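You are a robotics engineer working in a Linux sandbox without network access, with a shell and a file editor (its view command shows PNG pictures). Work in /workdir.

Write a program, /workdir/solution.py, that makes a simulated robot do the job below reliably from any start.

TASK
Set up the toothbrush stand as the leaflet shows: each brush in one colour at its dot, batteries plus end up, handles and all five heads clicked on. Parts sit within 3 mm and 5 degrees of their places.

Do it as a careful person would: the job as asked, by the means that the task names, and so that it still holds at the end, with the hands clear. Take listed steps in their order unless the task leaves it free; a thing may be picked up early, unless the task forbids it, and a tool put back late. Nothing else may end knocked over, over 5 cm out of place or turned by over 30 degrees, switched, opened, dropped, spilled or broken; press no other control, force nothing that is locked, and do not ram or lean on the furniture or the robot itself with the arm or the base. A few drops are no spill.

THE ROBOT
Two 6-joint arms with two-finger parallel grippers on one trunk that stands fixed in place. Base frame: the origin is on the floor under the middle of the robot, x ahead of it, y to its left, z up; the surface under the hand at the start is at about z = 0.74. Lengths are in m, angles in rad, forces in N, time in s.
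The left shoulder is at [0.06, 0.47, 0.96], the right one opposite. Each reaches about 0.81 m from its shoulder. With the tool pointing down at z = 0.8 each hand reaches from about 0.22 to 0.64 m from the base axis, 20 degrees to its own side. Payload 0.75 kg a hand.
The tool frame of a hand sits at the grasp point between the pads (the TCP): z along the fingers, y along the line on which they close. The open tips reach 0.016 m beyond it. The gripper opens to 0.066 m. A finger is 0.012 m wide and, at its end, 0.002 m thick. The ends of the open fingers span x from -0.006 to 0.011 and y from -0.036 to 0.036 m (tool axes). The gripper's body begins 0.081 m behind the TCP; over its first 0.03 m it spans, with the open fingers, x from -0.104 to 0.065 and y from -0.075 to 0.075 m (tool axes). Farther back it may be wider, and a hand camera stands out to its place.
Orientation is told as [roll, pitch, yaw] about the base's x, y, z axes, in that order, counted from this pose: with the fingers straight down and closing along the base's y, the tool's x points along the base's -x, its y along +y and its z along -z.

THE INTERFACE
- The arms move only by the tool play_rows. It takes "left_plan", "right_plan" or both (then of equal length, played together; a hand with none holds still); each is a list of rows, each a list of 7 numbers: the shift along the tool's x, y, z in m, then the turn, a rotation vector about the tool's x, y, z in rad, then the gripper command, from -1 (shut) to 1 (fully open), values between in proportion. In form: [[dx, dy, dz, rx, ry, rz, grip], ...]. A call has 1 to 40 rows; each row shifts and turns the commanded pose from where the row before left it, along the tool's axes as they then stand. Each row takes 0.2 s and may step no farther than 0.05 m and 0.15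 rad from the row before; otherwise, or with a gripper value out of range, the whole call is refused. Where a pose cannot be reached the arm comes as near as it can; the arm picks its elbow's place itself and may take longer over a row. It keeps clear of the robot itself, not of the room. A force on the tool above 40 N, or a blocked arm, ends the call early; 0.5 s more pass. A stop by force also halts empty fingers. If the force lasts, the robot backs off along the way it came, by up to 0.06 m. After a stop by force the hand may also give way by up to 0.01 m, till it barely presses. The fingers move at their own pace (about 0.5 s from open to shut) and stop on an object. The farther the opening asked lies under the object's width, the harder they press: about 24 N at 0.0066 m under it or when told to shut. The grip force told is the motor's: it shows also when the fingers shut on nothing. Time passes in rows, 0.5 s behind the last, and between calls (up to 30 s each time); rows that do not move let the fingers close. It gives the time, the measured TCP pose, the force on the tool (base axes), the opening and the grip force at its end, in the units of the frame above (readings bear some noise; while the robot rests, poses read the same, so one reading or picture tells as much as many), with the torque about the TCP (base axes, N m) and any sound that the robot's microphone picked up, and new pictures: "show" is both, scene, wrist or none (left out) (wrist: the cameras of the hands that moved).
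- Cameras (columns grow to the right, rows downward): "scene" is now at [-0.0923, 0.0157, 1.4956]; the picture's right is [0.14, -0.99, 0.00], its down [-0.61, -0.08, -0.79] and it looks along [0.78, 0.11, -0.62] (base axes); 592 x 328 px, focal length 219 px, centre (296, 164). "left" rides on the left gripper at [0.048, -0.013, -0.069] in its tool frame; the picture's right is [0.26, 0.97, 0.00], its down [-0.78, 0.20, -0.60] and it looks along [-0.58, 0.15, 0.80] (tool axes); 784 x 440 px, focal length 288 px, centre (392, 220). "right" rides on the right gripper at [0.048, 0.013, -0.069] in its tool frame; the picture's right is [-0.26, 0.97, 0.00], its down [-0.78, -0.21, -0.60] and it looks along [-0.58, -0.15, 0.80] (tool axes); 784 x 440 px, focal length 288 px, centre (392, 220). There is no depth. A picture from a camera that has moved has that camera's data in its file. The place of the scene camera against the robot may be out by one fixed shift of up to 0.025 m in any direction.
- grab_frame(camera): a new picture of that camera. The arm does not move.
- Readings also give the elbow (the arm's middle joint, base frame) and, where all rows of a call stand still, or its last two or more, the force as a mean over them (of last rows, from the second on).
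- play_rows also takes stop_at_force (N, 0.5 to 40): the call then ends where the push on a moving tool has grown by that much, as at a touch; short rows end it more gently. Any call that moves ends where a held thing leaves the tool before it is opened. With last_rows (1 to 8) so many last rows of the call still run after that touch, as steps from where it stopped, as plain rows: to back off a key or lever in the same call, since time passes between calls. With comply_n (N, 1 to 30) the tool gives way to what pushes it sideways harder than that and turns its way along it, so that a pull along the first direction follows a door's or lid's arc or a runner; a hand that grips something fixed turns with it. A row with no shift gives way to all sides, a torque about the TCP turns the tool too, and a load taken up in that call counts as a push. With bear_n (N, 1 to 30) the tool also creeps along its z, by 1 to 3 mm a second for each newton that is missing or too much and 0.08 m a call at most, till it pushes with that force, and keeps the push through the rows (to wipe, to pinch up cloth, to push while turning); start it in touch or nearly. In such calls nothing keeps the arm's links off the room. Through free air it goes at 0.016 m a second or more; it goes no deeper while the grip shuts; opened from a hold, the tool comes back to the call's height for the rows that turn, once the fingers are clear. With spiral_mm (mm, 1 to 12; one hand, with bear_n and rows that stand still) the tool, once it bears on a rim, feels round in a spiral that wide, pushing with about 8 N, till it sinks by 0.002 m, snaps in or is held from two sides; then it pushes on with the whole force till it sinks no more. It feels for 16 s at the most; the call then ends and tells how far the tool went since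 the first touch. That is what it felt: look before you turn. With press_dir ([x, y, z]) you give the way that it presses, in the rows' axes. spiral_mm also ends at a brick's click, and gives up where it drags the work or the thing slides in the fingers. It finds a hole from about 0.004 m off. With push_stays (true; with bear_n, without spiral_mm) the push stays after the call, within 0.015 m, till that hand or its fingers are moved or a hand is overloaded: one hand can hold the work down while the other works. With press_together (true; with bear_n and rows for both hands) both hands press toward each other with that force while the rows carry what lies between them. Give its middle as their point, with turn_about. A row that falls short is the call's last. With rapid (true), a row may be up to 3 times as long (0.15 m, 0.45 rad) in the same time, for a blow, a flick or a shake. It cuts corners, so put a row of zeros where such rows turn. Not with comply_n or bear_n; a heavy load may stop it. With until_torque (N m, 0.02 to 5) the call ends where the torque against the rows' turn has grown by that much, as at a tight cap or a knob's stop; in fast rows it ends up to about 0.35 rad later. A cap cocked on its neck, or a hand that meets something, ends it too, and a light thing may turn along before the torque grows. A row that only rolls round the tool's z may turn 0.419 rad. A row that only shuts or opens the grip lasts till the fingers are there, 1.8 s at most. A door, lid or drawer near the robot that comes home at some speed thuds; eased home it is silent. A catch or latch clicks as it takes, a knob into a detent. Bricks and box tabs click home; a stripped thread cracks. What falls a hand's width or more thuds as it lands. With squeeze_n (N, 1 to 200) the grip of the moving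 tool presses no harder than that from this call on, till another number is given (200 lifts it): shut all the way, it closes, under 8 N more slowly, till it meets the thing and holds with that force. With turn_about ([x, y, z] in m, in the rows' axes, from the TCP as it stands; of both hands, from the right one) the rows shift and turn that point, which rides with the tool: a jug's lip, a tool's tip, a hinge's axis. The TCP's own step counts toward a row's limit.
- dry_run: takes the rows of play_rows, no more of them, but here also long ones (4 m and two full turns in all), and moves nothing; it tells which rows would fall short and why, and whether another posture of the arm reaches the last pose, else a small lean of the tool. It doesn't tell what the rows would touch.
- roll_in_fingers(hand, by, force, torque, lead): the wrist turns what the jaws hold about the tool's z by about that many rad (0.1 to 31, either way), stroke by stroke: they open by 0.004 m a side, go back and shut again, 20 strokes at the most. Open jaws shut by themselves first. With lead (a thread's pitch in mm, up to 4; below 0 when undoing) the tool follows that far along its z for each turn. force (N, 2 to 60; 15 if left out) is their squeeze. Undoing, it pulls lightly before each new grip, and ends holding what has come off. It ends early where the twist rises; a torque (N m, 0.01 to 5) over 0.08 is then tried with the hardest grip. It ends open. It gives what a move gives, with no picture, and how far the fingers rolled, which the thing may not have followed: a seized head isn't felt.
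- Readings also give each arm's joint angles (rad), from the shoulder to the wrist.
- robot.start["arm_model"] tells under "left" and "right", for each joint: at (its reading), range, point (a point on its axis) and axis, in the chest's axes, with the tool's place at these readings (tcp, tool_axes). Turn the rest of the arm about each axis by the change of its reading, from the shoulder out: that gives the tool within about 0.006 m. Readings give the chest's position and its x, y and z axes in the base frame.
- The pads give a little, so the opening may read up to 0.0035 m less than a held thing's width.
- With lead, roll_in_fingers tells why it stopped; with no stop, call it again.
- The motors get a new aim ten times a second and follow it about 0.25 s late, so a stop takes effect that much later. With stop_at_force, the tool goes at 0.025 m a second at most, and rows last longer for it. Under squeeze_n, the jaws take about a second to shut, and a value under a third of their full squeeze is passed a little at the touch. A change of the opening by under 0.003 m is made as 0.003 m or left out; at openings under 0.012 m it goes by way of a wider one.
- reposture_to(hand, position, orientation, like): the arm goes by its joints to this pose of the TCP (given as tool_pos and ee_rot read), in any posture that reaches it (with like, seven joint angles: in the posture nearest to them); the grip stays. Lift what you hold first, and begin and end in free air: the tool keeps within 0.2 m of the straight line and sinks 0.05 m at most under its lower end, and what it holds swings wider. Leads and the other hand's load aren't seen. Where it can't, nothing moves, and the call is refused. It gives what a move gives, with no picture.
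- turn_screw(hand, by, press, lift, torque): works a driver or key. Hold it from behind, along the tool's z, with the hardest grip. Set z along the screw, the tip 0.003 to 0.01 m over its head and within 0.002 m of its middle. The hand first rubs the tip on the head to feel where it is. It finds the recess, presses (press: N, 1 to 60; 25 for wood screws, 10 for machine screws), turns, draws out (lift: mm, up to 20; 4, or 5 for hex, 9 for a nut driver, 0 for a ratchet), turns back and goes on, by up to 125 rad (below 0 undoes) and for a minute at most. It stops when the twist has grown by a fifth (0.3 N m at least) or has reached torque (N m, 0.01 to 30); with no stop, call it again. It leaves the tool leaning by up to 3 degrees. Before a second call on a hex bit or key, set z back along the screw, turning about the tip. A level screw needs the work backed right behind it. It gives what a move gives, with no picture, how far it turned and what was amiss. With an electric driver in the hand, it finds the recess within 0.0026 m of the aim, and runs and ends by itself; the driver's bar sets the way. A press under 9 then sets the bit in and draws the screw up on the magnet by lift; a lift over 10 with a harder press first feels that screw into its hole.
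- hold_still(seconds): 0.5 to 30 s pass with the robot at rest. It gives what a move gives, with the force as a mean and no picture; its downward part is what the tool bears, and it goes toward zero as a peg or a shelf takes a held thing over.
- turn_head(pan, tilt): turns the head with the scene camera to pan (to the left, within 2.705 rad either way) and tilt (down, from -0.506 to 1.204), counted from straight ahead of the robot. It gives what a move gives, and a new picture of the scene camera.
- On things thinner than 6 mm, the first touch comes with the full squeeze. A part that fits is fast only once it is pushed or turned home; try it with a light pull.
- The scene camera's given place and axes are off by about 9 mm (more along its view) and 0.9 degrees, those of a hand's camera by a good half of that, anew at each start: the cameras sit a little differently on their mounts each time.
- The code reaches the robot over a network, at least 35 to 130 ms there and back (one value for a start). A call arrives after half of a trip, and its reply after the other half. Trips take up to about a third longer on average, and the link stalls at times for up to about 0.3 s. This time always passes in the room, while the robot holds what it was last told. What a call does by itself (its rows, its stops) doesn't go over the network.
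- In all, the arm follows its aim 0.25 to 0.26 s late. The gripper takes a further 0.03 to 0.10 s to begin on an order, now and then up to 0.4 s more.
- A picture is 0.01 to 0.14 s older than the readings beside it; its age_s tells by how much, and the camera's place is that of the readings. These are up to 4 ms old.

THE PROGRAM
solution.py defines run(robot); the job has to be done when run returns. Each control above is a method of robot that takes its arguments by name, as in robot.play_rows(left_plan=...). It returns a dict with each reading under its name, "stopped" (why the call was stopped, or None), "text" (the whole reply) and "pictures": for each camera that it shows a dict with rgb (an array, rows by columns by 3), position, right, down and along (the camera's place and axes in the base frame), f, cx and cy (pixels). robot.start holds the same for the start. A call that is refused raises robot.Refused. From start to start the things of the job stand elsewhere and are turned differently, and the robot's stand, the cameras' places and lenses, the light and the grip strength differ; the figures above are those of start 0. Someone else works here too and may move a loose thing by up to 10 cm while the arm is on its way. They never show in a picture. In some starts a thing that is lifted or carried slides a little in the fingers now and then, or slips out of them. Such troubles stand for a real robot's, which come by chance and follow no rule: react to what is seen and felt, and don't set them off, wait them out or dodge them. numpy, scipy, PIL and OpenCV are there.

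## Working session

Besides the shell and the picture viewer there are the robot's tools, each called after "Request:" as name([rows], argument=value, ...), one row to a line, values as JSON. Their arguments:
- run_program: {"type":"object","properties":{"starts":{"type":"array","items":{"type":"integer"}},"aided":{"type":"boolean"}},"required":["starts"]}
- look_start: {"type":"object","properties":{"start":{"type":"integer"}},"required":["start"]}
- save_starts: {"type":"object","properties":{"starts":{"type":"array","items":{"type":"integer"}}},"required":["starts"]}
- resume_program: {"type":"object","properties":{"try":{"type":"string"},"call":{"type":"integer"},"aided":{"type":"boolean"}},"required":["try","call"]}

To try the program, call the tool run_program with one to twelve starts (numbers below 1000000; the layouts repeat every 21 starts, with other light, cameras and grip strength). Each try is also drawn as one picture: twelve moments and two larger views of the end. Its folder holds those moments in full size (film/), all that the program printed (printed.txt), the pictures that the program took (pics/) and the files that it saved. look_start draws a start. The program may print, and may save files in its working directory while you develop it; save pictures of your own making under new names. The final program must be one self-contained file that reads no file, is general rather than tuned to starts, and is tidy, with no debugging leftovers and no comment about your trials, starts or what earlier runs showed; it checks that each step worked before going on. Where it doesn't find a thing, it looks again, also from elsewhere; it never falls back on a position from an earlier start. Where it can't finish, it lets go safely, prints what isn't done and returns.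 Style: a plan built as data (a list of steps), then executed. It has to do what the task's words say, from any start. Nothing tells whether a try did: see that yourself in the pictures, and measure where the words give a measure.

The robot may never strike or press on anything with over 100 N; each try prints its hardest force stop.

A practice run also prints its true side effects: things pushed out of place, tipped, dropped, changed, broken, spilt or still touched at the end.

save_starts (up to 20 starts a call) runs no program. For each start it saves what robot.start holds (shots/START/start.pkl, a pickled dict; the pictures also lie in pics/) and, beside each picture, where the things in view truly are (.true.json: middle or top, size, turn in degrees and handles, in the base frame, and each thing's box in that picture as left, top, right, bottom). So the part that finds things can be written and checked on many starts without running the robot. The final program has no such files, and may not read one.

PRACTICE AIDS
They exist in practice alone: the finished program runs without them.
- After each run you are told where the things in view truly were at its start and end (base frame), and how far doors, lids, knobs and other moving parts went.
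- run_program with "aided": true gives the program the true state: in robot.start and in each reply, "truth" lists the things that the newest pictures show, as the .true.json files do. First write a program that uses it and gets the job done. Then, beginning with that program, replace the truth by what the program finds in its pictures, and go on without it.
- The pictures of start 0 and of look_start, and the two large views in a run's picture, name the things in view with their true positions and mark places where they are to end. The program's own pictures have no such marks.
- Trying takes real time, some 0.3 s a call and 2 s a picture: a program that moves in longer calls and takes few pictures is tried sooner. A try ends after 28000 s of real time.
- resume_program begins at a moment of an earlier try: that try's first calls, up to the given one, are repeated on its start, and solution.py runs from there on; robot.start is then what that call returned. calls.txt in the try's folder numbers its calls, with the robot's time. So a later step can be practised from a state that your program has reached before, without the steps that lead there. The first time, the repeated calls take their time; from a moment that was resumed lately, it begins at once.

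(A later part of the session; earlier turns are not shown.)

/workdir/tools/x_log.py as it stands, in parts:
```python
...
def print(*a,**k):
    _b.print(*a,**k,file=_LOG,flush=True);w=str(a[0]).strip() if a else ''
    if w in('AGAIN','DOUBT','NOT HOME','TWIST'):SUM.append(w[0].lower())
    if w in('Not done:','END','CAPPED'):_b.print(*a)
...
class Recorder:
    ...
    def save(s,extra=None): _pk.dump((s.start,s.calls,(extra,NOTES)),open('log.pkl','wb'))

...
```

```bash
cd /workdir && cat src/80_work.py
```

```text
# ------------------------------------------------------------ handling parts

HOVER = 4 * MM
LEAD = 2.5 * MM
STALLED = 4.5 * MM
# Offsets of the aim, in mm along the tool's x and y, for one try after another.
AIMS = [(0, 0)] * 4 + [(1, 0), (-1, 0), (0, 1), (0, -1)]
# How high a part may seem to be (mm) when it is home, where its height hardly shows.
HOME = {"tube": 5}
# The parts that the other hand's camera watches going in, even at the first try.
SPOTTED = ("ring", "head", "hood", "tube", "cup")
# The parts whose turn about their axis hardly shows from close by.
FACED = ("handle", "head", "tube")
# Those of them whose turn is checked from in front.
TURNED = ("handle", "tube")


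class Lost(Trouble):
    """A thing is not where the map has it."""

    def __init__(self, thing, where):
        super().__init__(f"the {thing.name} is not where it was")
        self.thing, self.where = thing, where


def steadied(prior, pose, axis, spread):
    """A prior that also holds the turn about one of a pose's axes to a spread (degrees)."""
    return prior + np.outer(*[np.r_[0, 0, 0, pose[:3, axis]] / (spread * DEG)] * 2)


def variance(shift):
    """The covariance of a pose that is unsure by a shift."""
    return np.outer(*[np.r_[shift, 0, 0, 0]] * 2)


def straightened(pose, point):
    """The pose set upright about one of its own points."""
    straight = level(0, 0, 0, yaw_of(pose))
    return shifted(straight, carry(pose, point) - carry(straight, point))


def guesses(pose, spread, way):
    """Poses and reaches (pixels) to start fits from, for a doubt (mm) mostly along a way."""
    return [(pose, 4), (pose, 2 * spread + 3), (pose, 4 * spread + 4),
            *((shifted(pose, unit(way) * sign * spread * MM), spread + 4) for sign in (-1, 1))]


def swung(pose, point, rotation):
    """The pose turned about a point, by a rotation vector."""
    return frame(point, turn(rotation)) @ shifted(pose, -point)


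def in_the_fingers(part, tool, looseness=1):
    """The prior for a part that is pinched, and so turns about the pinch."""
    lever = np.eye(6)
    lever[:3, 3:] = np.cross(np.eye(3), part.pose[:3, 3] - carry(tool, PINCH)).T
    tilts = (2.5, 4, 2.5) if part.kind == "head" else (1.2, 4, 1.5)
    prior = lever.T @ doubt((2, 1, 2.5), tilts, tool) @ lever / looseness ** 2
    return steadied(prior, part.pose, 2, 0.03) if part.kind in FACED else prior


def slips(part, pose, tool, swings):
    """Poses into which a pinched part may have slid, or else swung."""
    along, pinch = pose[:3, 2], carry(tool, PINCH)
    turns = [np.cross(tool[:3, 1], along) * angle for angle in (-6, 6)]
    turns += [tool[:3, 1] * angle for angle in (-24, -12, 12, 24) if swings]
    turns += [along * angle for angle in (-24, -12, 12, 24) if part.kind == "hood"]
    return [*(shifted(pose, along * shift * MM) for shift in (-14, -7, 0, 7)),
            *(swung(pose, pinch, rotation * DEG) for rotation in turns)]


def height_over(hand, home):
    return hand.tool[2, 3] - home[2, 3]


def misplacement(hand, home):
    """The step that takes the held part to where a tool pose would have it."""
    return step_between(hand.tool @ hand.hold, home @ hand.hold)


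class Fitter:
    """The skills of one pick and one placement."""

    def __init__(self, place, eyes):
        self.place, self.eyes = place, eyes
        self.base = self.seat = self.spotter = None

    def sight(self, part, view, spread, facing=False):
        """Puts a part on the map where a close view shows it."""
        place, board = self.place, part.carrier
        twist = 0.1 if (board or part.kind in FACED) and not facing else 6
        if board and spread > 1.5:
            found = track(board, view, doubt(spread, (0.4, 0.4, 2)),
                          guesses(board.pose, spread, view.eye - part.middle),
                          place.things(board), place.riders(board))
            NOTE("board", board, view, found, step_between(board.pose, found.pose))
            if found.match < 0.4:
                raise Lost(board, board.middle)
            place.put(board, straightened(found.pose, part.seat[:3, 3]))
            spread = 1.2
        prior = doubt(spread, (0.7, 0.7, twist) if part.upright else 4)
        found = track(part, view, prior, guesses(part.pose, spread, view.eye - part.middle),
                      place.things(part))
        NOTE("pre", part, view, found, step_between(part.pose, found.pose))
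        outlined = bare_edges(part.at(found.pose), view, place.things(part)).match > 0.66
        if found.count < 15 or found.merit(part) < (0.2 if outlined else 0.33):
            raise Lost(part, part.middle)
        pose = found.pose
        if part.kind in ROUND:
            pose = pose @ level(0, 0, 0, yaw_of(invert(pose) @ part.pose))
        part.pose = straightened(pose, part.shape.middle) if part.upright else pose

    def face(self, part):
        """A view of a handle's button or the tube's crimp, if a hand can get one."""
        place, front, options = self.place, -part.pose[:3, 1], []
        height, ways = (0.055, [front]) if part.kind == "handle" else (0.09, [Z + front, Z - front])
        point = carry(part.pose, Z * height)
        for hand in place.hands:
            for tool in place.viewpoints(hand, point, (0.16, 0.19, 0.23), TABLE + 0.09,
                                         tilts=range(0, 49, 12)):
                eye = (tool @ hand.mount)[:3, 3]
                angle = min(angle_between(eye - point, way) for way in ways)
                if angle < 65 * DEG and not hidden(point + AROUND, eye, place.things(part)).any():
                    cost = angle + 3 * length(eye - point) + 0.3 * hand.parked
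                    options.append((cost, hand, tool))
        return place.look_from(*min(options, key=lambda one: one[0])[1:]) if options else None

    def orient(self, part):
        """Makes sure of how a loose handle or the tube is turned."""
        if view := self.face(part):
            self.sight(part, view, 6, facing=True)
            if part.kind == "tube":
                self.eyes.read_tube(part, [view])
                print(" inks", part.inks)

    def skew(self, part):
        """By how much a handle or the tube is turned in its seat."""
        if not (view := self.face(part)):
            return 0
        self.see_stand(view, 4)
        found, home = self.see_seated(view, part, (1.5, 1.5, 1), 8), view.hand.drift @ part.pose
        if part.kind == "tube":
            found = track(Thing("crimp", "tube", CRIMP, "red", home), view, doubt(3, (0.2, 0.2, 8)),
                          [(home, 4), (home, 8), (found.pose, 4)])
        print(" SKEW", part.name, round(yaw_of(invert(home) @ found.pose) / DEG, 1), round(found.match, 2))
        return yaw_of(invert(home) @ found.pose) if found.match > 0.45 else 0

    def roomy(self, width, tool, part):
        """The jaws' opening for going round a part: wide, as far as its neighbours allow."""
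        tools = np.array([tool @ frame(-Z * back) for back in (0, 0.015, 0.03)])
        openings = np.minimum(width + 2 * JAW_MARGIN + np.array([8, 4, 0]) * MM, FULL_OPEN)
        return next((opening for opening in openings if self.place.clearance(
            tools, gripper_balls(opening), self.place.things(part)).min() > 5 * MM), openings[-1])

    def reach_for(self, part, move):
        """Brings the open fingers round a part, steering by camera."""
        place, hand = self.place, move.hand
        back = stand_off(part.shape, move.grasp)
        hand.jaw = FULL_OPEN
        place.travel(hand, part.pose @ move.grasp @ back @ frame(-Z * 0.006))
        for spread in (6, 2, 2):
            tool, expected = part.pose @ move.grasp, part.middle
            hand.settle(tool @ back, tool[:3, 2], 1.5 * MM, tries=2)
            self.sight(part, hand.look(), spread)
            if length(part.middle - expected) < 4 * MM:
                break
        tool = part.pose @ move.grasp
        hand.set_jaw(self.roomy(move.width, tool, part))
        hand.slide(tool @ frame(-Z * 0.008), 0.008)
        hand.learn(0.7)
        for tolerance in (1.6, 2, 2.5, 3):
            hand.slide(part.pose @ move.grasp, SLOW)
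            hand.learn(0.7)
            self.sight(part, hand.look(), 1.5)
            miss = localise(hand.tool, (part.pose @ move.grasp)[:3, 3])
            print(" at", miss / MM)
            if np.all(np.abs(miss) < np.array([1, 1.25, 1]) * tolerance * MM):
                return
        raise Trouble(f"the fingers did not get round the {part.name}")

    def pinch(self, part, move):
        hand = move.hand
        part.tried.append(move)
        self.reach_for(part, move)
        hold = invert(hand.tool) @ part.pose
        before = hand.tool  #D
        hand.set_jaw(0, SQUEEZE.get(part.kind, 200))
        print(" grip", (step_between(before, hand.tool) * 1e3).round(1), round(hand.opening / MM, 1), hand.reply[hand.side + "_finger_force"])
        if not 0.5 * move.width < hand.opening < move.width + 5 * MM:
            hand.set_jaw(move.width + 2 * JAW_MARGIN)
            raise Trouble(f"the fingers missed the {part.name}")
        hand.load, hand.width, hand.drift = part, hand.opening, np.eye(4)
        if part.kind == "hood":
            skew = wrap(yaw_of(move.grasp) - np.pi / 2, np.pi)
            hold = swung(hold, PINCH, skew * hold[:3, 2])
        hand.grip = hand.hold = shifted(hold, -Y * carry(hold, Z * move.grip.height * MM)[1])
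        part.carrier = part.seat = None

    def pick(self, part, move):
        hand = move.hand
        self.pinch(part, move)
        hand.slide(shifted(hand.goal, Z * 0.02), SLOW)
        print(" lift", hand.reply[hand.side + "_wrist_force"], step_between(hand.goal, hand.tool)[:3] / MM)
        hand.slide(shifted(hand.goal, Z * 0.02))
        if self.see_load(hand, hand.look(), 5).match < 0.2:
            raise Trouble(f"the {part.name} is held badly")

    @staticmethod
    def rises(hand):
        """Lifts a hand a little; tells whether what it holds came along."""
        start = hand.tool[2, 3]
        with contextlib.suppress(Stopped):
            hand.slide(shifted(hand.goal, Z * 0.022), SLOW)
        return hand.tool[2, 3] - start > 0.006 or hand.goal[2, 3] - start < 0.012

    @staticmethod
    def feel_load(hand):
        if hand.opening < 0.3 * hand.width:
            part, hand.load = hand.load, None
            part.pose = None
            raise Lost(part, carry(hand.tool, PINCH))

    def around(self, hand, *without):
        """The things on the map, as a hand's last view of the stand puts them."""
        return [thing.at(hand.drift @ thing.pose) for thing in self.place.things(*without)]

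    def see_load(self, hand, view, spread):
        """Fits the held part, which tells how it lies in the fingers."""
        self.feel_load(hand)
        part = hand.load.at(view.tool @ hand.grip)
        found = track(part, view, in_the_fingers(part, view.tool),
                      guesses(view.tool @ hand.hold, spread, Z), self.around(hand))
        NOTE("held", part, view, found, step_between(hand.hold, invert(view.tool) @ found.pose))
        found = self.see_slip(hand, [view], [found.pose]) or found
        if found.match > 0.25:
            hand.hold = invert(view.tool) @ found.pose
        return found

    def see_slip(self, hand, views, poses):
        """A far better fit of the held part than its poses in some views, if it has slid."""
        part, tool, others = hand.load, views[0].tool, self.around(hand)
        before = [bare_edges(part.at(pose), view, others) for view, pose in zip(views, poses)]
        if min(edges.match for edges in before) > 0.62:
            return None
        swings = len(views) > 1 or part.kind != "head"
        trials = map(part.at, slips(part, poses[0], tool, swings))
        best = max((fit(trial, views, in_the_fingers(trial, tool, 2.5), 10, others)
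                    for trial in trials), key=lambda found: found.agreed.sum())
        after = [bare_edges(part.at(best.pose), view, others) for view in views]
        NOTE("slip", part, views[0], best, step_between(poses[0], best.pose))
        print("   edges", [(round(e.match, 2), e.count) for e in before + after])
        if min(edges.match for edges in after) > 0.66 and any(
                new.agreed.sum() > 1.3 * old.agreed.sum() + 5 for old, new in zip(before, after)):
            print("SLIPPED")
            hand.grip = invert(tool) @ best.pose
            return best
        return None

    def see_stand(self, view, spread, more=()):
        """Notes by how much a view shows the stand off the map."""
        stand, hand = self.place.stand, view.hand
        found = track(stand, view, doubt(2, 0.15), guesses(hand.drift @ stand.pose, spread, Z),
                      [*self.around(hand, stand), *more])
        NOTE("stand", stand, view, found, step_between(stand.pose, found.pose))
        if found.match < 0.4 and found.count > 40:
            raise Lost(stand, stand.middle)
        hand.drift = found.pose @ invert(stand.pose)

    def see_seated(self, view, part, spread, twist=0.1, more=()):
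        """Fits a part on the stand, with its ring, in a view whose drift is known."""
        trial, others = part.at(view.hand.drift @ part.pose), self.around(view.hand, part)
        rings = [other for other in others if other.kind == "ring" and other.seated
                 and part.kind == "handle" and other.colour == part.colour]
        prior = doubt(spread, (0.7, 0.7, twist))
        starts = guesses(trial.pose, max(spread), Z)
        found = track(trial, view, prior, starts, [*others, *more], rings)  #D
        NOTE("base", part, view, found, step_between(trial.pose, found.pose))
        return found  #D
        return track(trial, view, prior, starts, [*others, *more], rings)

    def see_seat(self, view, spread, held):
        """The pose that the held part is to get, as a view shows it."""
        self.see_stand(view, spread, [held])
        if self.base is self.place.stand:
            return view.hand.drift @ self.base.pose @ self.seat
        spread = (1, 1, 0.4) if view.hand.load else (1.5, 1.5, 2)
        return self.see_seated(view, self.base, spread, more=[held]).pose @ self.seat

    def post_spotter(self, hand, point):
        """Sends the free hand to where its camera sees a point from another side."""
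        place, other = self.place, self.place.partner(hand)
        tools = place.viewpoints(other, point, (0.17, 0.2, 0.24, 0.29), TABLE + 0.06,
                                 tilts=range(24, 61, 12))
        rays = (tools @ other.mount)[:, :3, 3] - point
        crossing = length(np.cross(unit(rays), unit((hand.tool @ hand.mount)[:3, 3] - point)))
        costs = 3 * length(rays) - crossing + 0.5 * ramp(unit(rays)[:, 2], 0.6, 0.85)
        things = place.things(self.base, place.stand)
        for number in np.argsort(costs)[:60]:
            if crossing[number] < 0.5 or hidden(point + AROUND, point + rays[number], things).any():
                continue
            margin, paths = place.route(other, tools[number], detours=0)
            if margin > 0 and place.elbow_room(other, np.vstack(paths)) > 0.055:
                other.jaw, other.drift, self.spotter = FULL_OPEN, np.eye(4), other
                place.follow(other, margin, paths)
                other.play([other.command] * 2)
                print(" spotter", rays[number] * 1e3, round(crossing[number], 2))
                return

    def cross_check(self, hand, view, found, target, spread):
        """Mends the held part's place along the camera's line of sight, by the other camera.

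        Only how far to the side that camera sees the part counts, not how high.
        """
        side, held = self.spotter.look(), hand.load.at(view.tool @ hand.hold)
        across = self.spotter.drift @ invert(hand.drift)
        side.hide_gripper(across @ view.tool, view.opening)
        across = self.see_seat(side, spread, held.at(across @ held.pose)) @ invert(target)
        side.pose, sight = invert(across) @ side.pose, unit(view.eye - held.pose[:3, 3])
        noise = np.linalg.inv(doubt(0.3, 0.7)) + variance(2 * MM * sight)
        prior = loosened(found.information + in_the_fingers(held, view.tool), noise)
        if held.kind in FACED:
            prior = steadied(prior, held.pose, 2, 0.02)
        loose = loosened(prior, variance(2.5 * MM * Z))
        seen = track(held, side, loose, guesses(held.pose, 2.5, sight), self.around(hand))
        step = np.linalg.solve(prior, loose @ step_between(held.pose, seen.pose))
        NOTE("side", held, side, seen, step)
        if seen.count < 14:
            return
        if slipped := self.see_slip(hand, [view, side], [held.pose, seen.pose]):
            hand.hold = invert(view.tool) @ slipped.pose
        elif seen.match > 0.4:
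            hand.hold = invert(view.tool) @ nudged(held.pose, step)

    def aim(self, hand, spread):
        """Looks, and gives the tool's pose that has the held part in its seat."""
        view = hand.look()
        found = self.see_load(hand, view, spread)
        target = self.see_seat(view, spread, hand.load.at(view.tool @ hand.hold))
        if self.spotter:
            self.cross_check(hand, view, found, target, max(spread, 3))
        held = hand.load.at(view.tool @ hand.hold)
        if held.kind in ROUND:
            target = target @ level(0, 0, 0, yaw_of(invert(target) @ held.pose))
        miss = step_between(held.pose, target)  #D
        print(" miss", (miss[:3] / MM).round(2), (miss[3:] / DEG).round(1))
        return target @ invert(hand.hold)

    @staticmethod
    def lower(hand, home, height, stride):
        """Goes down a tool pose's upright line to a height, or till it stalls."""
        next_height = hand.goal[2, 3] - home[2, 3]
        while next_height > height + 0.1 * MM:
            next_height = max(height, next_height - stride)
            hand.slide(shifted(home, Z * next_height), CREEP)
            behind = hand.tool[2, 3] - hand.goal[2, 3]
            print(f"   {next_height / MM:.0f}:{(hand.tool[2, 3] - home[2, 3]) / MM:.1f}({hand.reply[hand.side + '_wrist_force'][2]:.0f})", ((hand.tool - home)[:2, 3] / MM).round(1), end="")
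            if behind > STALLED:
                return False
            if behind < 0.5 * STALLED and stride > 0.004:
                hand.learn(0.5)
        return True

    def line_up(self, hand, home, height, offset):
        """Holds the part at a height over its seat, till a look shows it in line."""
        for number in range(4):
            gap = self.place.clearance(home[None], gripper_balls(hand.width), self.around(hand))[0]
            if hand.arm.leeway(home) < -0.1 or gap < -5 * MM:
                raise Trouble(f"the {hand.load.name} has slid too far in the fingers")
            hand.settle(shifted(home, Z * height + offset), tolerance=0.6 * MM, tries=4)
            home = self.aim(hand, 2)
            miss = misplacement(hand, shifted(home, offset))
            if length(miss[:2]) < (0.7 + 0.2 * number) * MM and length(miss[3:]) < 1.5 * DEG:
                break
        return home

    @staticmethod
    def press(hand, home, floor, force, strongest):
        """Feeds the part down its line, harder whenever it sticks.

        Ends at a click, at the floor or past the strongest force; true in the first two cases.
        """
        while "snap" not in hand.sounds and (height := height_over(hand, home)) > floor:
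            if force > strongest or length((hand.tool - home)[:2, 3]) > 8 * MM:
                return False
            try:
                hand.push(shifted(home, Z * (height - LEAD)), -Z * force)
            except Stopped:
                print("STOPPED")
                return "snap" in hand.sounds
            print(f"   {force}N:{height_over(hand, home) / MM:.1f}({hand.reply[hand.side + '_wrist_force'][2]:.0f})", ((hand.tool - home)[:2, 3] / MM).round(1), round(yaw_of(hand.tool @ invert(home)) / DEG, 1), hand.sounds, end="")
            force += (2 if force < 8 else 4) * (height - height_over(hand, home) < MM)
        return True

    def enter(self, hand, home, step, offset):
        """Takes the lined-up part gently into the mouth of its fit.

        Gives the tool's home as last seen, and whether the part went in.
        """
        depth, entry = step.depth * MM, step.entry * MM
        if depth > entry:
            if not self.lower(hand, shifted(home, offset), entry + HOVER,
                              max(0.005, (depth - entry) / 4)):
                return home, False
            home = self.aim(hand, 1.5)
            if step.kind == "hood":
                home = self.line_up(hand, home, entry + HOVER, offset)
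        hand.sounds, inside = "", entry - max(4 * MM, entry / 6)
        self.lower(hand, shifted(home, offset), inside - MM, 0.004)
        print()
        home = self.aim(hand, 1.5)
        miss = misplacement(hand, home)
        print(" ENTRY", step.kind, (miss[:2] / MM).round(1), round((height_over(hand, home) - entry) / MM, 1))
        if height_over(hand, home) > inside + 1.5 * MM and length(miss[:2]) > 1.5 * MM:
            return home, False
        if height_over(hand, home) > inside:
            if not self.press(hand, home, inside, 0, 8 if step.clicks else 4):
                return home, False
        return home, length(miss[:2]) < 4 * MM

    def drive_home(self, hand, home, step):
        """Pushes the part all the way into its seat; gives its home and whether it got there."""
        for strongest in (8, 12, 20):
            if step.clicks:
                self.press(hand, home, -5 * MM, 2, 32)
            elif self.press(hand, home, 2 * MM, 0, strongest):
                self.press(hand, home, -4 * MM, 4, 4)
            print()
            hand.relax()
            home = self.aim(hand, 2)
            miss = misplacement(hand, home)
            if length(miss[:2]) > 3 * MM or length(miss[3:5]) > 6 * DEG:
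                break
            if "snap" in hand.sounds if step.clicks else -miss[2] < HOME.get(step.kind, 2) * MM:
                return home, True
            print("NOT HOME")
            if -miss[2] > max(0.7 * step.entry * MM, 8 * MM):
                break
        return home, "snap" in hand.sounds and step.clicks

    def square_up(self, hand, home):
        """Turns a seated part about its axis till it faces the front."""
        for _ in range(3):
            yaw = misplacement(hand, home)[5]
            if hand.load.kind in ROUND or abs(yaw) < 1.3 * DEG:
                return
            hand.slide(swung(hand.tool, (hand.tool @ hand.hold)[:3, 3], Z * yaw), CREEP)
            home = self.aim(hand, 1.5)

    def insert(self, hand, base, step, goal):
        """Steers the held part into its seat, trying again where it jams.

        False if it is in, but would not click.
        """
        self.base, self.seat, self.spotter = base, invert(base.pose) @ goal, None
        home, hand.drift, hover = goal @ invert(hand.hold), np.eye(4), step.depth * MM + HOVER
        self.place.travel(hand, shifted(home, Z * (hover + 0.015)))
        hand.settle(shifted(home, Z * (hover + 0.008)), tolerance=3 * MM, tries=2)
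        home = self.aim(hand, 5)
        for number, (x, y) in enumerate(AIMS):
            if number == (step.kind not in SPOTTED):
                self.post_spotter(hand, carry(goal, Z * step.entry * MM))
                home = self.aim(hand, 5)
            offset = home[:3, :2] @ [x, y] * [MM, MM, 0]
            home, done = self.enter(hand, self.line_up(hand, home, hover, offset), step, offset)
            if done:
                home, done = self.drive_home(hand, home, step)
                if done or (step.clicks and length(misplacement(hand, home)[:3]) < 4 * MM):
                    self.square_up(hand, home)
                    return done
            print("AGAIN")
            hand.relax()
            hand.slide(shifted(hand.goal, Z * max(hover - height_over(hand, home), HOVER)), SLOW)
            home = self.aim(hand, 2)
        raise Trouble(f"the {hand.load.name} did not go in")

    def twist(self, part, move):
        """Turns a part in its seat to the move's goal."""
        hand, part.carrier = move.hand, None
        try:
            self.pinch(part, move)
            turned = swung(hand.tool, part.pose[:3, 3], step_between(part.pose, move.goal)[5] * Z)
            hand.slide(turned, CREEP)
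            hand.learn(1)
            hand.slide(turned, CREEP)
        finally:
            if hand.load:
                self.release(hand)
            self.place.seat(part, move.goal)

    def set_down(self, hand, goal):
        """Lowers the held part till the table bears it, and lets go."""
        self.place.travel(hand, shifted(goal @ invert(hand.hold), Z * 0.025))
        self.see_load(hand, hand.look(), 4)
        home, part = goal @ invert(hand.hold), hand.load
        hand.settle(shifted(home, Z * 0.008), tolerance=2 * MM)
        self.lower(hand, home, -0.015, 0.002)
        print()
        hand.relax()
        self.release(hand)
        if part.upright:
            part.pose = level(*part.pose[:3, 3], yaw_of(part.pose))

    @staticmethod
    def release(hand):
        part, back = hand.load, stand_off(hand.load.shape, invert(hand.hold))
        part.pose, hand.load = hand.tool @ hand.hold, None
        hand.set_jaw(hand.width + 2 * JAW_MARGIN)
        hand.slide(hand.goal @ back, 0.008)

    def sits(self, part, view):
        """Tells whether a view shows a part in its seat."""
        self.see_stand(view, 2)
        found = self.see_seated(view, part, (2, 2, 2))
        miss = part.at(found.pose).middle - carry(view.hand.drift, part.middle)
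        print(" sits", part.name, round(found.match, 2), round(found.merit(part), 2), miss / MM)
        across = np.cross(miss, unit(view.eye - part.middle))
        return found.merit(part) > 0.35 and length(across) < 3 * MM and length(miss) < 5 * MM

    def stayed(self, hand, part):
        """Tells whether a part stayed in its seat when the fingers left it."""
        if self.sits(part, hand.look()):
            return True
        print("DOUBT")
        for looker in (hand, self.place.partner(hand)):
            tools = self.place.viewpoints(looker, part.middle, (0.18, 0.22, 0.26))
            if any(self.sits(part, self.place.look_from(looker, tool))
                   for tool in tools[::len(tools) // 2 + 1]):
                return True
        return False

    def pull_stand(self, hand, grasp, wall, poses):
        """Pinches a wall of the stand and pulls it through some poses."""
        place, width = self.place, wall[3] * MM
        hand.jaw, hand.drift = width + 2 * WALL_MARGIN, np.eye(4)
        place.travel(hand, shifted(poses[0] @ grasp, Z * 0.03))
        hand.settle(shifted(poses[0] @ grasp, Z * 0.02), tries=1)
        self.see_stand(hand.look(), 5)
        tool = hand.drift @ poses[0] @ grasp
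        hand.settle(shifted(tool, Z * 0.012))
        if self.lower(hand, tool, 0, 0.004):
            hand.set_jaw(0)
        print(" pinch", hand.opening, (hand.tool - tool)[:3, 3] * 1e3)
        if abs(hand.opening - width) > 0.005:
            raise Trouble("the fingers missed the stand")
        offset = tool[:3, 3] - (poses[0] @ grasp)[:3, 3]
        try:
            hand.haul([hand.arm.joints(shifted(pose @ grasp, offset)) for pose in poses[1:]])
            print(" dragged", hand.opening, step_between(hand.goal, hand.tool) * 1e3, hand.reply[hand.side + "_wrist_force"])
        finally:
            hand.relax()
            end = hand.tool @ invert(grasp)
            place.put(place.stand, level(*end[:2, 3], TABLE, yaw_of(end)))
            hand.set_jaw(width + WALL_MARGIN)
            hand.slide(shifted(hand.goal, Z * 0.04), 0.008)
```

```bash
cd /workdir && cat src/90_job.py
```

```text
# ------------------------------------------------------------------- the job

class Job:
    """Carries out the plan."""

    def __init__(self, robot):
        self.place = Workplace(robot)
        self.eyes = Eyes(self.place)
        self.fitter = Fitter(self.place, self.eyes)
        self.tops, self.lost, self.undone, self.strokes = {}, [], [], 0
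        self.chance = np.random.default_rng(0)

    def spots(self, part, avoid=()):
        """Poses on free parts of the table where a part can wait."""
        place, ground = self.place, self.eyes.table(0.02)
        points = ground.at(TABLE)[ground.open & self.eyes.on_table(ground)]
        things = [*place.things(part), *avoid]
        room = np.min([length(points[:, :2] - thing.middle[:2]) - thing.shape.high[:2].max()
                       if thing in place.parts and thing.upright
                       else thing.distance(points + Z * 0.005) for thing in things], axis=0)
        reach = np.array([length(points[:, :2] - hand.arm.shoulder[:2]) for hand in place.hands])
        spots, room = [], room - part.shape.high[:2].max()
        halfway = np.maximum(length(points - part.middle), 0.13) + 0.3 * reach.min(0)
        for away in (reach.max(0), *np.maximum(np.abs(reach - 0.42), 0.08), halfway):
            merit = np.where(room > 0.025, np.minimum(room, 0.1) - away, -np.inf)
            for _ in range(3):
                if merit.max() > -np.inf:
                    spots.append(level(*points[merit.argmax()]))
                    merit[length(points - spots[-1][:3, 3]) < 0.08] = -np.inf
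        return spots

    def carry_out(self, part, move):
        """Makes a move that ends on the table."""
        fallen = not part.upright
        self.fitter.pick(part, move)
        turned = yaw_of(move.grasp @ move.hand.hold) if move.grip.askew else 0
        self.fitter.set_down(move.hand, move.goal @ level(0, 0, 0, turned))
        part.tried.clear()
        if fallen:
            self.eyes.search(part, part.middle)

    def way_aside(self, part, avoid):
        """The move that puts a part out of the way, clear of some places."""
        grasps, things = Grasps(self.place, part), self.place.things(part)
        starts = grasps.costs(part.pose, things)
        move = min((grasps.join(starts, grasps.costs(spot, things), spot, range(len(AZIMUTHS)))
                    for spot in self.spots(part, avoid)), key=lambda move: move.cost)
        if move.cost == np.inf:
            raise DeadEnd(f"the {part.name} cannot be moved out of the way")
        return move

    def in_the_way(self, part):
        """The loose parts that are worth moving to get at one."""
        grasps, things = Grasps(self.place, part), self.place.things(part)
        near = [other for other in things if other in self.place.parts and not other.seated
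                and length(other.middle - part.middle) < 0.2]
        return min((group for size in range(3) for group in itertools.combinations(near, size)),
                   key=lambda group: 2 * len(group) + grasps.costs(
                       part.pose, [thing for thing in things if thing not in group]).min())

    def choose(self, parts, goal):
        """The part to move next and its moves: one of these parts, or one in their way."""
        for relay in (False, True):
            plans = [(part, Grasps(self.place, part).plan(goal, self.spots(part) if relay else []))
                     for part in parts]
            part, moves = min(plans, key=lambda plan: sum(move.cost for move in plan[1]))
            if moves[0].cost < 4 and not relay:
                return part, moves
        if moves[0].cost > 4 and (others := self.in_the_way(part)):
            other = others[0]
            return other, [self.way_aside(other, [other.at(part.pose), other.at(other.pose)])]
        if sum(move.cost for move in moves) == np.inf:
            raise DeadEnd(f"no way to bring the {part.name} to its place")
        return part, moves

    def put_down(self, hand):
        """Sets whatever a hand holds on a free spot: upright if it can, else as it is held."""
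        place, part = self.place, hand.load
        held = frame(rotation=(hand.tool @ hand.hold)[:3, :3])
        held = shifted(held, -Z * carry(held, part.shape.skin)[:, 2].min())
        for rest in (np.eye(4), held):
            goals = np.array([spot @ level(0, 0, 0, azimuth) @ rest
                              for spot in self.spots(part) for azimuth in AZIMUTHS])
            tools = shifted(goals @ invert(hand.hold), Z * 1.5 * HOVER)
            balls = gripper_balls(hand.width + 2 * JAW_MARGIN)
            gaps = place.clearance(tools, balls, place.things())
            merit = np.minimum(np.minimum(hand.arm.leeway(tools), 0.3 + gaps), 100 * gaps)
            if merit.max() > 0.03:
                break
        merit += self.chance.uniform(0, 0.01, len(merit))
        self.fitter.set_down(hand, goals[merit.argmax()])

    def free_hands(self):
        """After trouble: backs the hands out, puts down what they hold and parks them."""
        for hand in sorted(self.place.hands, key=lambda hand: hand.parked):
            if hand.parked and not hand.load:
                continue
            with contextlib.suppress(Stopped):
                hand.relax()
            if not hand.load:
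                with contextlib.suppress(Stopped):
                    hand.slide(hand.goal @ frame(-Z * 0.04), 0.006)
            elif self.fitter.rises(hand):
                self.fitter.feel_load(hand)
                self.put_down(hand)
            else:
                hand.relax()
                self.fitter.release(hand)
            self.place.park(hand)
        return True

    def keep_at(self, action, *arguments):
        """Does something, tidying up and trying again when it goes wrong."""
        failures = []
        while len(failures) < 6:
            try:
                if failures or any(hand.load for hand in self.place.hands):
                    self.free_hands()
                while self.lost:
                    self.eyes.search(self.lost[-1].thing, self.lost.pop().where)
                if any(action(*arguments) for _ in range(10)):
                    return
                raise DeadEnd("it came to no end")
            except Exception as trouble:
                TROUBLE(trouble)
                failures.append(trouble)
                if isinstance(trouble, DeadEnd):
                    break
                if isinstance(trouble, Lost):
                    self.lost.append(trouble)
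        raise failures[-1]

    def slide_stand(self):
        """Makes one stroke of sliding the stand; true if none is needed."""
        place, slider = self.place, Slider(self.place)
        drag = slider.plan(0.3 + 0.25 * self.strokes)
        print("drag", round(slider.cost, 1), drag.end / [1, 1, DEG], [(s[0][:2], len(s[1])) for s in drag.strokes], [t.name for t in drag.swept])
        self.strokes += 1
        if not drag.strokes or self.strokes > 8:
            return True
        lane = [place.stand.at(pose) for _, poses in drag.strokes for pose in poses]
        for part in drag.swept:
            self.carry_out(part, self.way_aside(part, lane))
        _, hand, grasp = slider.hold(drag.strokes[0], place.things(place.stand))
        self.lost.append(Lost(place.stand, None))
        self.fitter.pull_stand(hand, grasp, *drag.strokes[0])
        self.eyes.search(self.lost.pop().thing, None)
        print(" found", place.stand.pose[:2, 3], yaw_of(place.stand.pose) / DEG)
        return False

    def do(self, step):
        """Brings a step's part one move nearer to its seat; true once it sits there."""
        place = self.place
        base = place.stand if step.base == "stand" else self.tops.get((step.base, step.socket))
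        if base is None:
            raise DeadEnd(f"its {step.base} is not in place")
        goal = base.pose @ step.seat
        parts = [part for part in place.parts if part.kind == step.kind and not part.seated
                 and (part.colour not in COLOURS or part.colour == step.socket)]
        if all(part.pose is None for part in parts):
            self.eyes.search(parts[0], None)
        parts = [part for part in parts if part.pose is not None]
        part = min(parts, key=lambda part: length((part.pose - goal)[:3, 3]))
        if length((part.pose - goal)[:3, 3]) > 4 * MM:
            if not (part := self.bring(parts, base, step)):
                return False
        place.seat(part, goal)
        self.tops[step.kind, step.socket] = part
        return True

    def bring(self, parts, base, step):
        """Makes the next move for a step; gives the part if that has seated one."""
        place, fitter, goal = self.place, self.fitter, base.pose @ step.seat
        if step.kind in TURNED and not parts[0].carrier:
            fitter.orient(parts[0])
        part, moves = self.choose(parts, goal)
        print("STEP", step.kind, step.socket, part.name, [(m.hand.side, round(float(m.cost), 1), round(np.degrees(np.arccos(-m.grasp[2, 2]))), round(m.width / MM)) for m in moves], CLOCK())
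        move = moves[0]
        if len(moves) > 1 or part not in parts:
            self.carry_out(part, move)
            return None
        fitter.pick(part, move)
        if not fitter.insert(move.hand, base, step, move.goal):
            self.undone.append(f"the {part.name} at the {step.socket} socket did not click")
        fitter.release(move.hand)
        place.seat(part, goal)
        part.tried.clear()
        if not fitter.stayed(move.hand, part):
            if not self.eyes.finds(part, part.middle):
                self.undone.append(f"the {part.name} was not seen in its place")
            elif length((part.pose - goal)[:2, 3]) > 4 * MM:
                return None
        TRUTH(move.hand, part, place.stand)
        return part

    def straighten(self, part):
        """Turns a part in its seat if it is askew; true once it faces the front."""
        skew = self.fitter.skew(part)
        if abs(skew) < 2.8 * DEG:
            return True
        goal, grasps = part.pose, Grasps(self.place, part)
        costs = grasps.costs(goal, self.place.things(part), seated=True)
        move = grasps.join(costs, costs, goal, [0])
        if move.cost == np.inf:
            raise DeadEnd("it cannot be gripped again")
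        print("TWIST")
        part.pose = goal @ level(0, 0, 0, skew)
        self.fitter.twist(part, move)
        return False

    def get_bearings(self):
        """Calibrates the arms and maps the table."""
        place = self.place
        for hand in place.hands:
            place.park(hand, directly=True)
        if place.stand.pose is None:
            self.eyes.first_glance()
        self.eyes.survey(self.eyes.calibrate(), place.fixtures + place.parts)
        print([p.name for p in place.parts if p.pose is None or not p.upright])
        return True

    def attempt(self, name, action, *arguments):
        """Keeps at something; notes it as not done if it fails for good."""
        try:
            self.keep_at(action, *arguments)
        except Exception as trouble:
            self.undone.append(f"{name}: {trouble}")

    def run(self):
        self.keep_at(self.get_bearings)
        self.attempt("sliding the stand", self.slide_stand)
        for step in PLAN:
            SAVE(self, step)
            self.attempt(f"{step.kind} at the {step.socket} socket", self.do, step)
            if part := self.tops.get((step.facing, step.socket)):
                self.attempt(f"turning the {part.name} to the front", self.straighten, part)
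        self.attempt("clearing the hands", self.free_hands)


def run(robot):
    job = Job(robot)
    try:
        job.run()
    except Exception as trouble:
        job.undone.append(f"the rest of the job: {trouble}")
    for line in job.undone:
        print("Not done:", line)
```

```bash
cd /workdir && awk '{t=$2; if (t>1050 && t<1420) print}' runs/033_start134/calls.txt | awk '{printf "%s:%s:%s ", $1,$2,substr($4,1,4)}' | fold -w 200; echo; ls runs/033_start134/pics | head -8; ls runs/033_start134/film; cat runs/033_start134/pics/$(ls runs/033_start134/pics | grep json | sed -n 50p)
```

```text
554:1052.0:play 555:1052.0:grab 556:1058.3:play 557:1059.3:play 558:1059.4:grab 559:1059.9:grab 560:1064.4:play 561:1064.5:grab 562:1065.0:grab 563:1067.3:play 564:1069.3:play 565:1071.3:play 566:1073
.3:play 567:1074.3:play 568:1074.4:grab 569:1074.8:grab 570:1076.8:play 571:1078.5:play 572:1079.8:play 573:1079.8:grab 574:1080.3:grab 575:1082.0:play 576:1083.4:play 577:1084.8:play 578:1084.9:grab 
579:1085.4:grab 580:1087.1:play 581:1088.7:play 582:1088.8:grab 583:1093.7:play 584:1094.5:repo 585:1098.2:play 586:1099.4:play 587:1099.5:grab 588:1105.7:play 589:1108.9:play 590:1112.1:play 591:1112
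.2:grab 592:1114.5:play 593:1115.9:play 594:1117.3:play 595:1117.3:grab 596:1119.4:play 597:1121.6:play 598:1122.8:play 599:1122.9:grab 600:1127.0:play 601:1130.8:play 602:1130.9:grab 603:1137.0:play 
604:1137.9:play 605:1138.0:grab 606:1138.4:grab 607:1142.5:play 608:1142.6:grab 609:1143.0:grab 610:1145.1:play 611:1147.1:play 612:1149.1:play 613:1151.1:play 614:1152.3:play 615:1152.4:grab 616:1152
.8:grab 617:1155.1:play 618:1156.7:play 619:1156.8:grab 620:1157.2:grab 621:1158.9:play 622:1160.3:play 623:1161.7:play 624:1161.8:grab 625:1162.2:grab 626:1163.9:play 627:1165.5:play 628:1165.6:grab 
629:1170.5:play 630:1171.4:repo 631:1175.0:play 632:1176.2:play 633:1176.3:grab 634:1182.3:play 635:1185.5:play 636:1185.6:grab 637:1187.8:play 638:1189.2:play 639:1190.6:play 640:1190.7:grab 641:1192
.8:play 642:1195.0:play 643:1196.2:play 644:1196.2:grab 645:1201.2:play 646:1204.4:play 647:1207.6:play 648:1207.7:grab 649:1213.4:play 650:1214.4:play 651:1214.5:grab 652:1214.9:grab 653:1218.6:play 
654:1222.0:play 655:1225.4:play 656:1225.5:grab 657:1225.9:grab 658:1229.8:play 659:1233.4:play 660:1237.0:play 661:1240.6:play 662:1240.7:grab 663:1241.2:grab 664:1245.0:play 665:1248.6:play 666:1248
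.7:grab 667:1249.2:grab 668:1251.5:play 669:1253.5:play 670:1255.5:play 671:1257.0:play 672:1258.2:play 673:1260.0:play 674:1260.1:grab 675:1260.6:grab 676:1264.6:play 677:1264.7:grab 678:1265.1:grab 
679:1268.8:play 680:1268.9:grab 681:1269.3:grab 682:1271.6:play 683:1273.6:play 684:1275.6:play 685:1277.4:play 686:1277.5:grab 687:1277.9:grab 688:1280.2:play 689:1281.8:play 690:1281.9:grab 691:1282
.4:grab 692:1284.0:play 693:1285.4:play 694:1286.8:play 695:1288.2:play 696:1292.8:play 697:1292.9:grab 698:1293.4:grab 699:1295.1:play 700:1297.3:play 701:1301.7:play 702:1302.6:repo 703:1304.2:play 
704:1309.8:play 705:1316.9:play 706:1317.0:grab 707:1321.1:play 708:1324.7:play 709:1326.1:play 710:1327.5:play 711:1328.9:play 712:1330.3:play 713:1331.7:play 714:1333.3:play 715:1334.5:play 716:1336
.1:play 717:1341.1:play 718:1342.0:repo 719:1346.2:play 720:1349.6:play 721:1349.7:grab 722:1353.2:play 723:1353.3:grab 724:1354.8:play 725:1356.2:play 726:1357.6:play 727:1357.7:grab 728:1359.7:play 
729:1361.9:play 730:1363.1:play 731:1363.2:grab 732:1370.7:play 733:1374.5:play 734:1378.3:play 735:1378.4:grab 736:1383.3:play 737:1384.3:play 738:1384.4:grab 739:1384.8:grab 740:1389.0:play 741:1392
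.8:play 742:1396.6:play 743:1400.4:play 744:1400.5:grab 745:1400.9:grab 746:1404.9:play 747:1408.8:play 748:1412.6:play 749:1416.3:play 750:1416.4:grab 751:1416.8:grab 
000_left.json
000_left.png
000_right.json
000_right.png
000_scene.json
000_scene.png
003_scene.json
003_scene.png
00_0s.png
01_77s.png
02_208s.png
03_439s.png
04_830s.png
05_1137s.png
06_1729s.png
07_2357s.png
08_3049s.png
09_3557s.png
10_4155s.png
11_4655s.png
{"position": [0.3845, 0.2262, 0.9332], "right": [0.944, 0.2677, -0.1927], "down": [0.1668, 0.1167, 0.9791], "along": [0.2845, -0.9564, 0.0656], "f": 287.8, "cx": 392.0, "cy": 220.0, "age_s": 0.026}
```

```bash
cd /workdir && cat > tools/sheet.py <<'EOF'
import sys,glob,os
from PIL import Image,ImageDraw
run,lo,hi=sys.argv[1],int(sys.argv[2]),int(sys.argv[3])
cam=sys.argv[4] if len(sys.argv)>4 else ''
step=int(sys.argv[5]) if len(sys.argv)>5 else 1
fs=[(int(os.path.basename(f).split('_')[0]),f) for f in glob.glob(f'/workdir/runs/{run}/pics/*.png')]
fs=sorted(x for x in fs if lo<=x[0]<=hi and (cam in('','all') or cam in x[1].split('/')[-1]))[::step][:30]
W,H=392,220; C=4 if len(fs)<=20 else 5
if C==5: W,H=320,180
im=Image.new('RGB',(W*C,H*((len(fs)+C-1)//C)))
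for i,(n,f) in enumerate(fs):
    p=Image.open(f).convert('RGB').resize((W,H),Image.LANCZOS); ImageDraw.Draw(p).text((3,3),os.path.basename(f),fill=(255,255,0))
    im.paste(p,(i%C*W,i//C*H))
im.save('/workdir/view/a.png'); print(len(fs))
EOF
python tools/sheet.py 033_start134 640 760
```

```text
30
```

View /workdir/view/a.png

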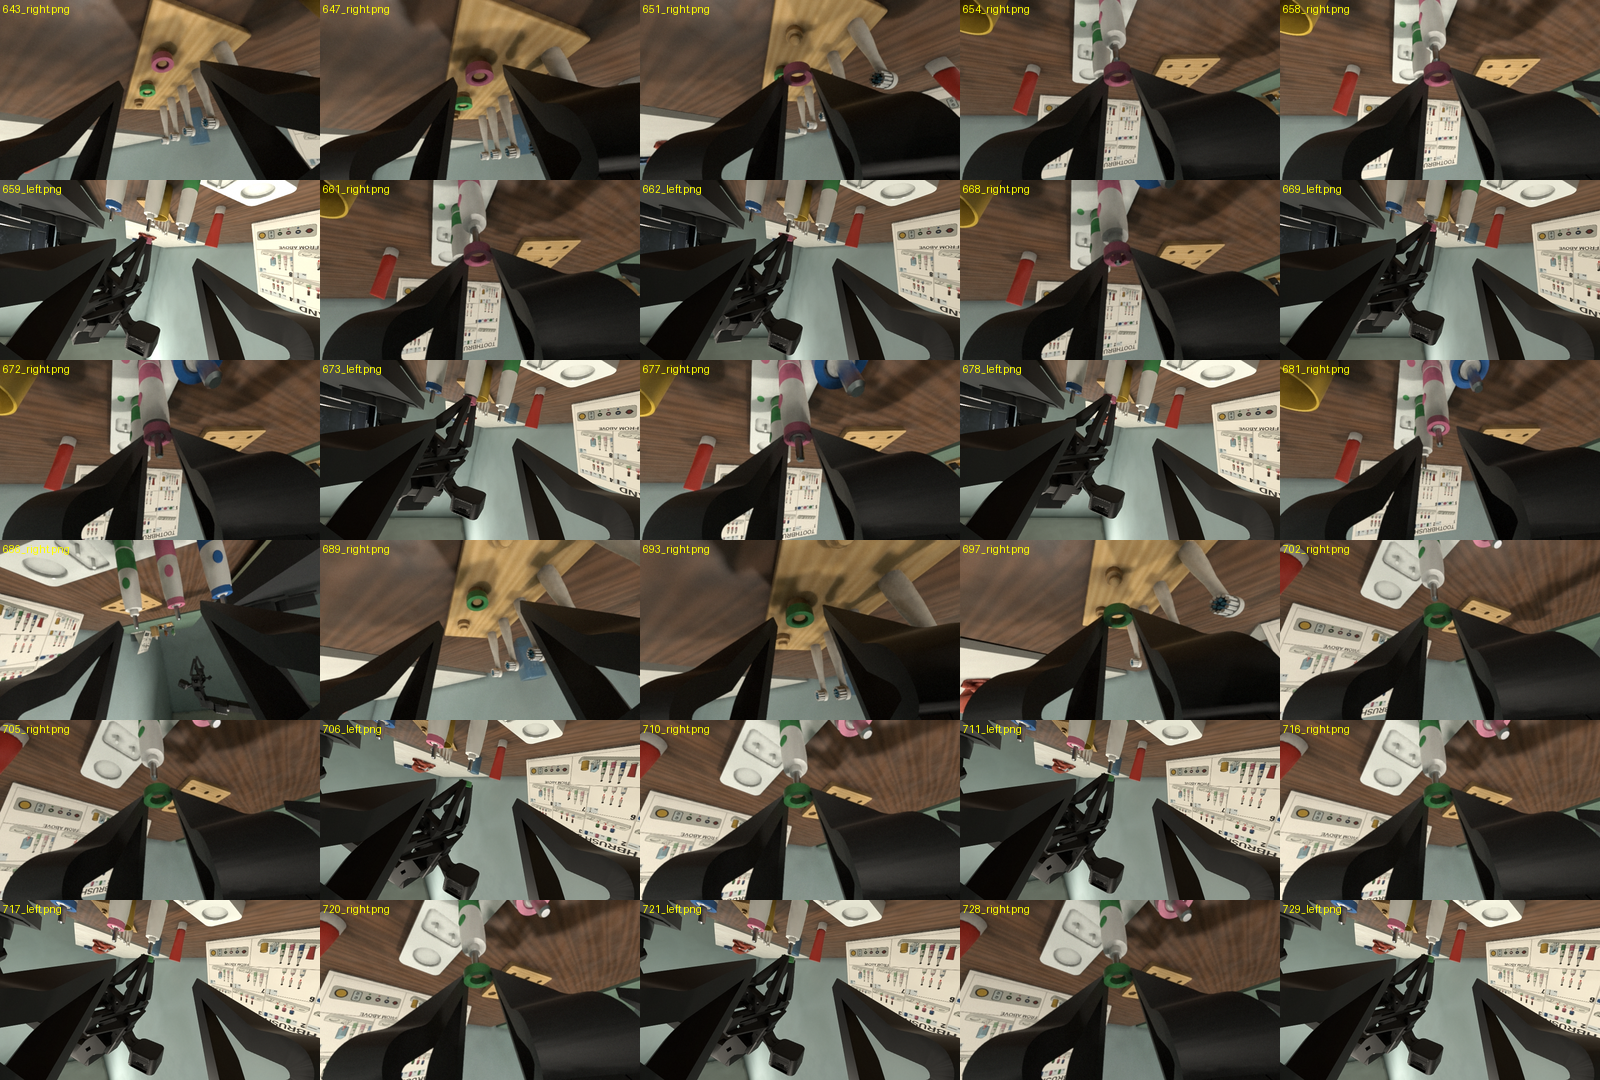

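```bash
cd /workdir && python tools/sheet.py 033_start134 730 1100 right 3
```

```text
26
```

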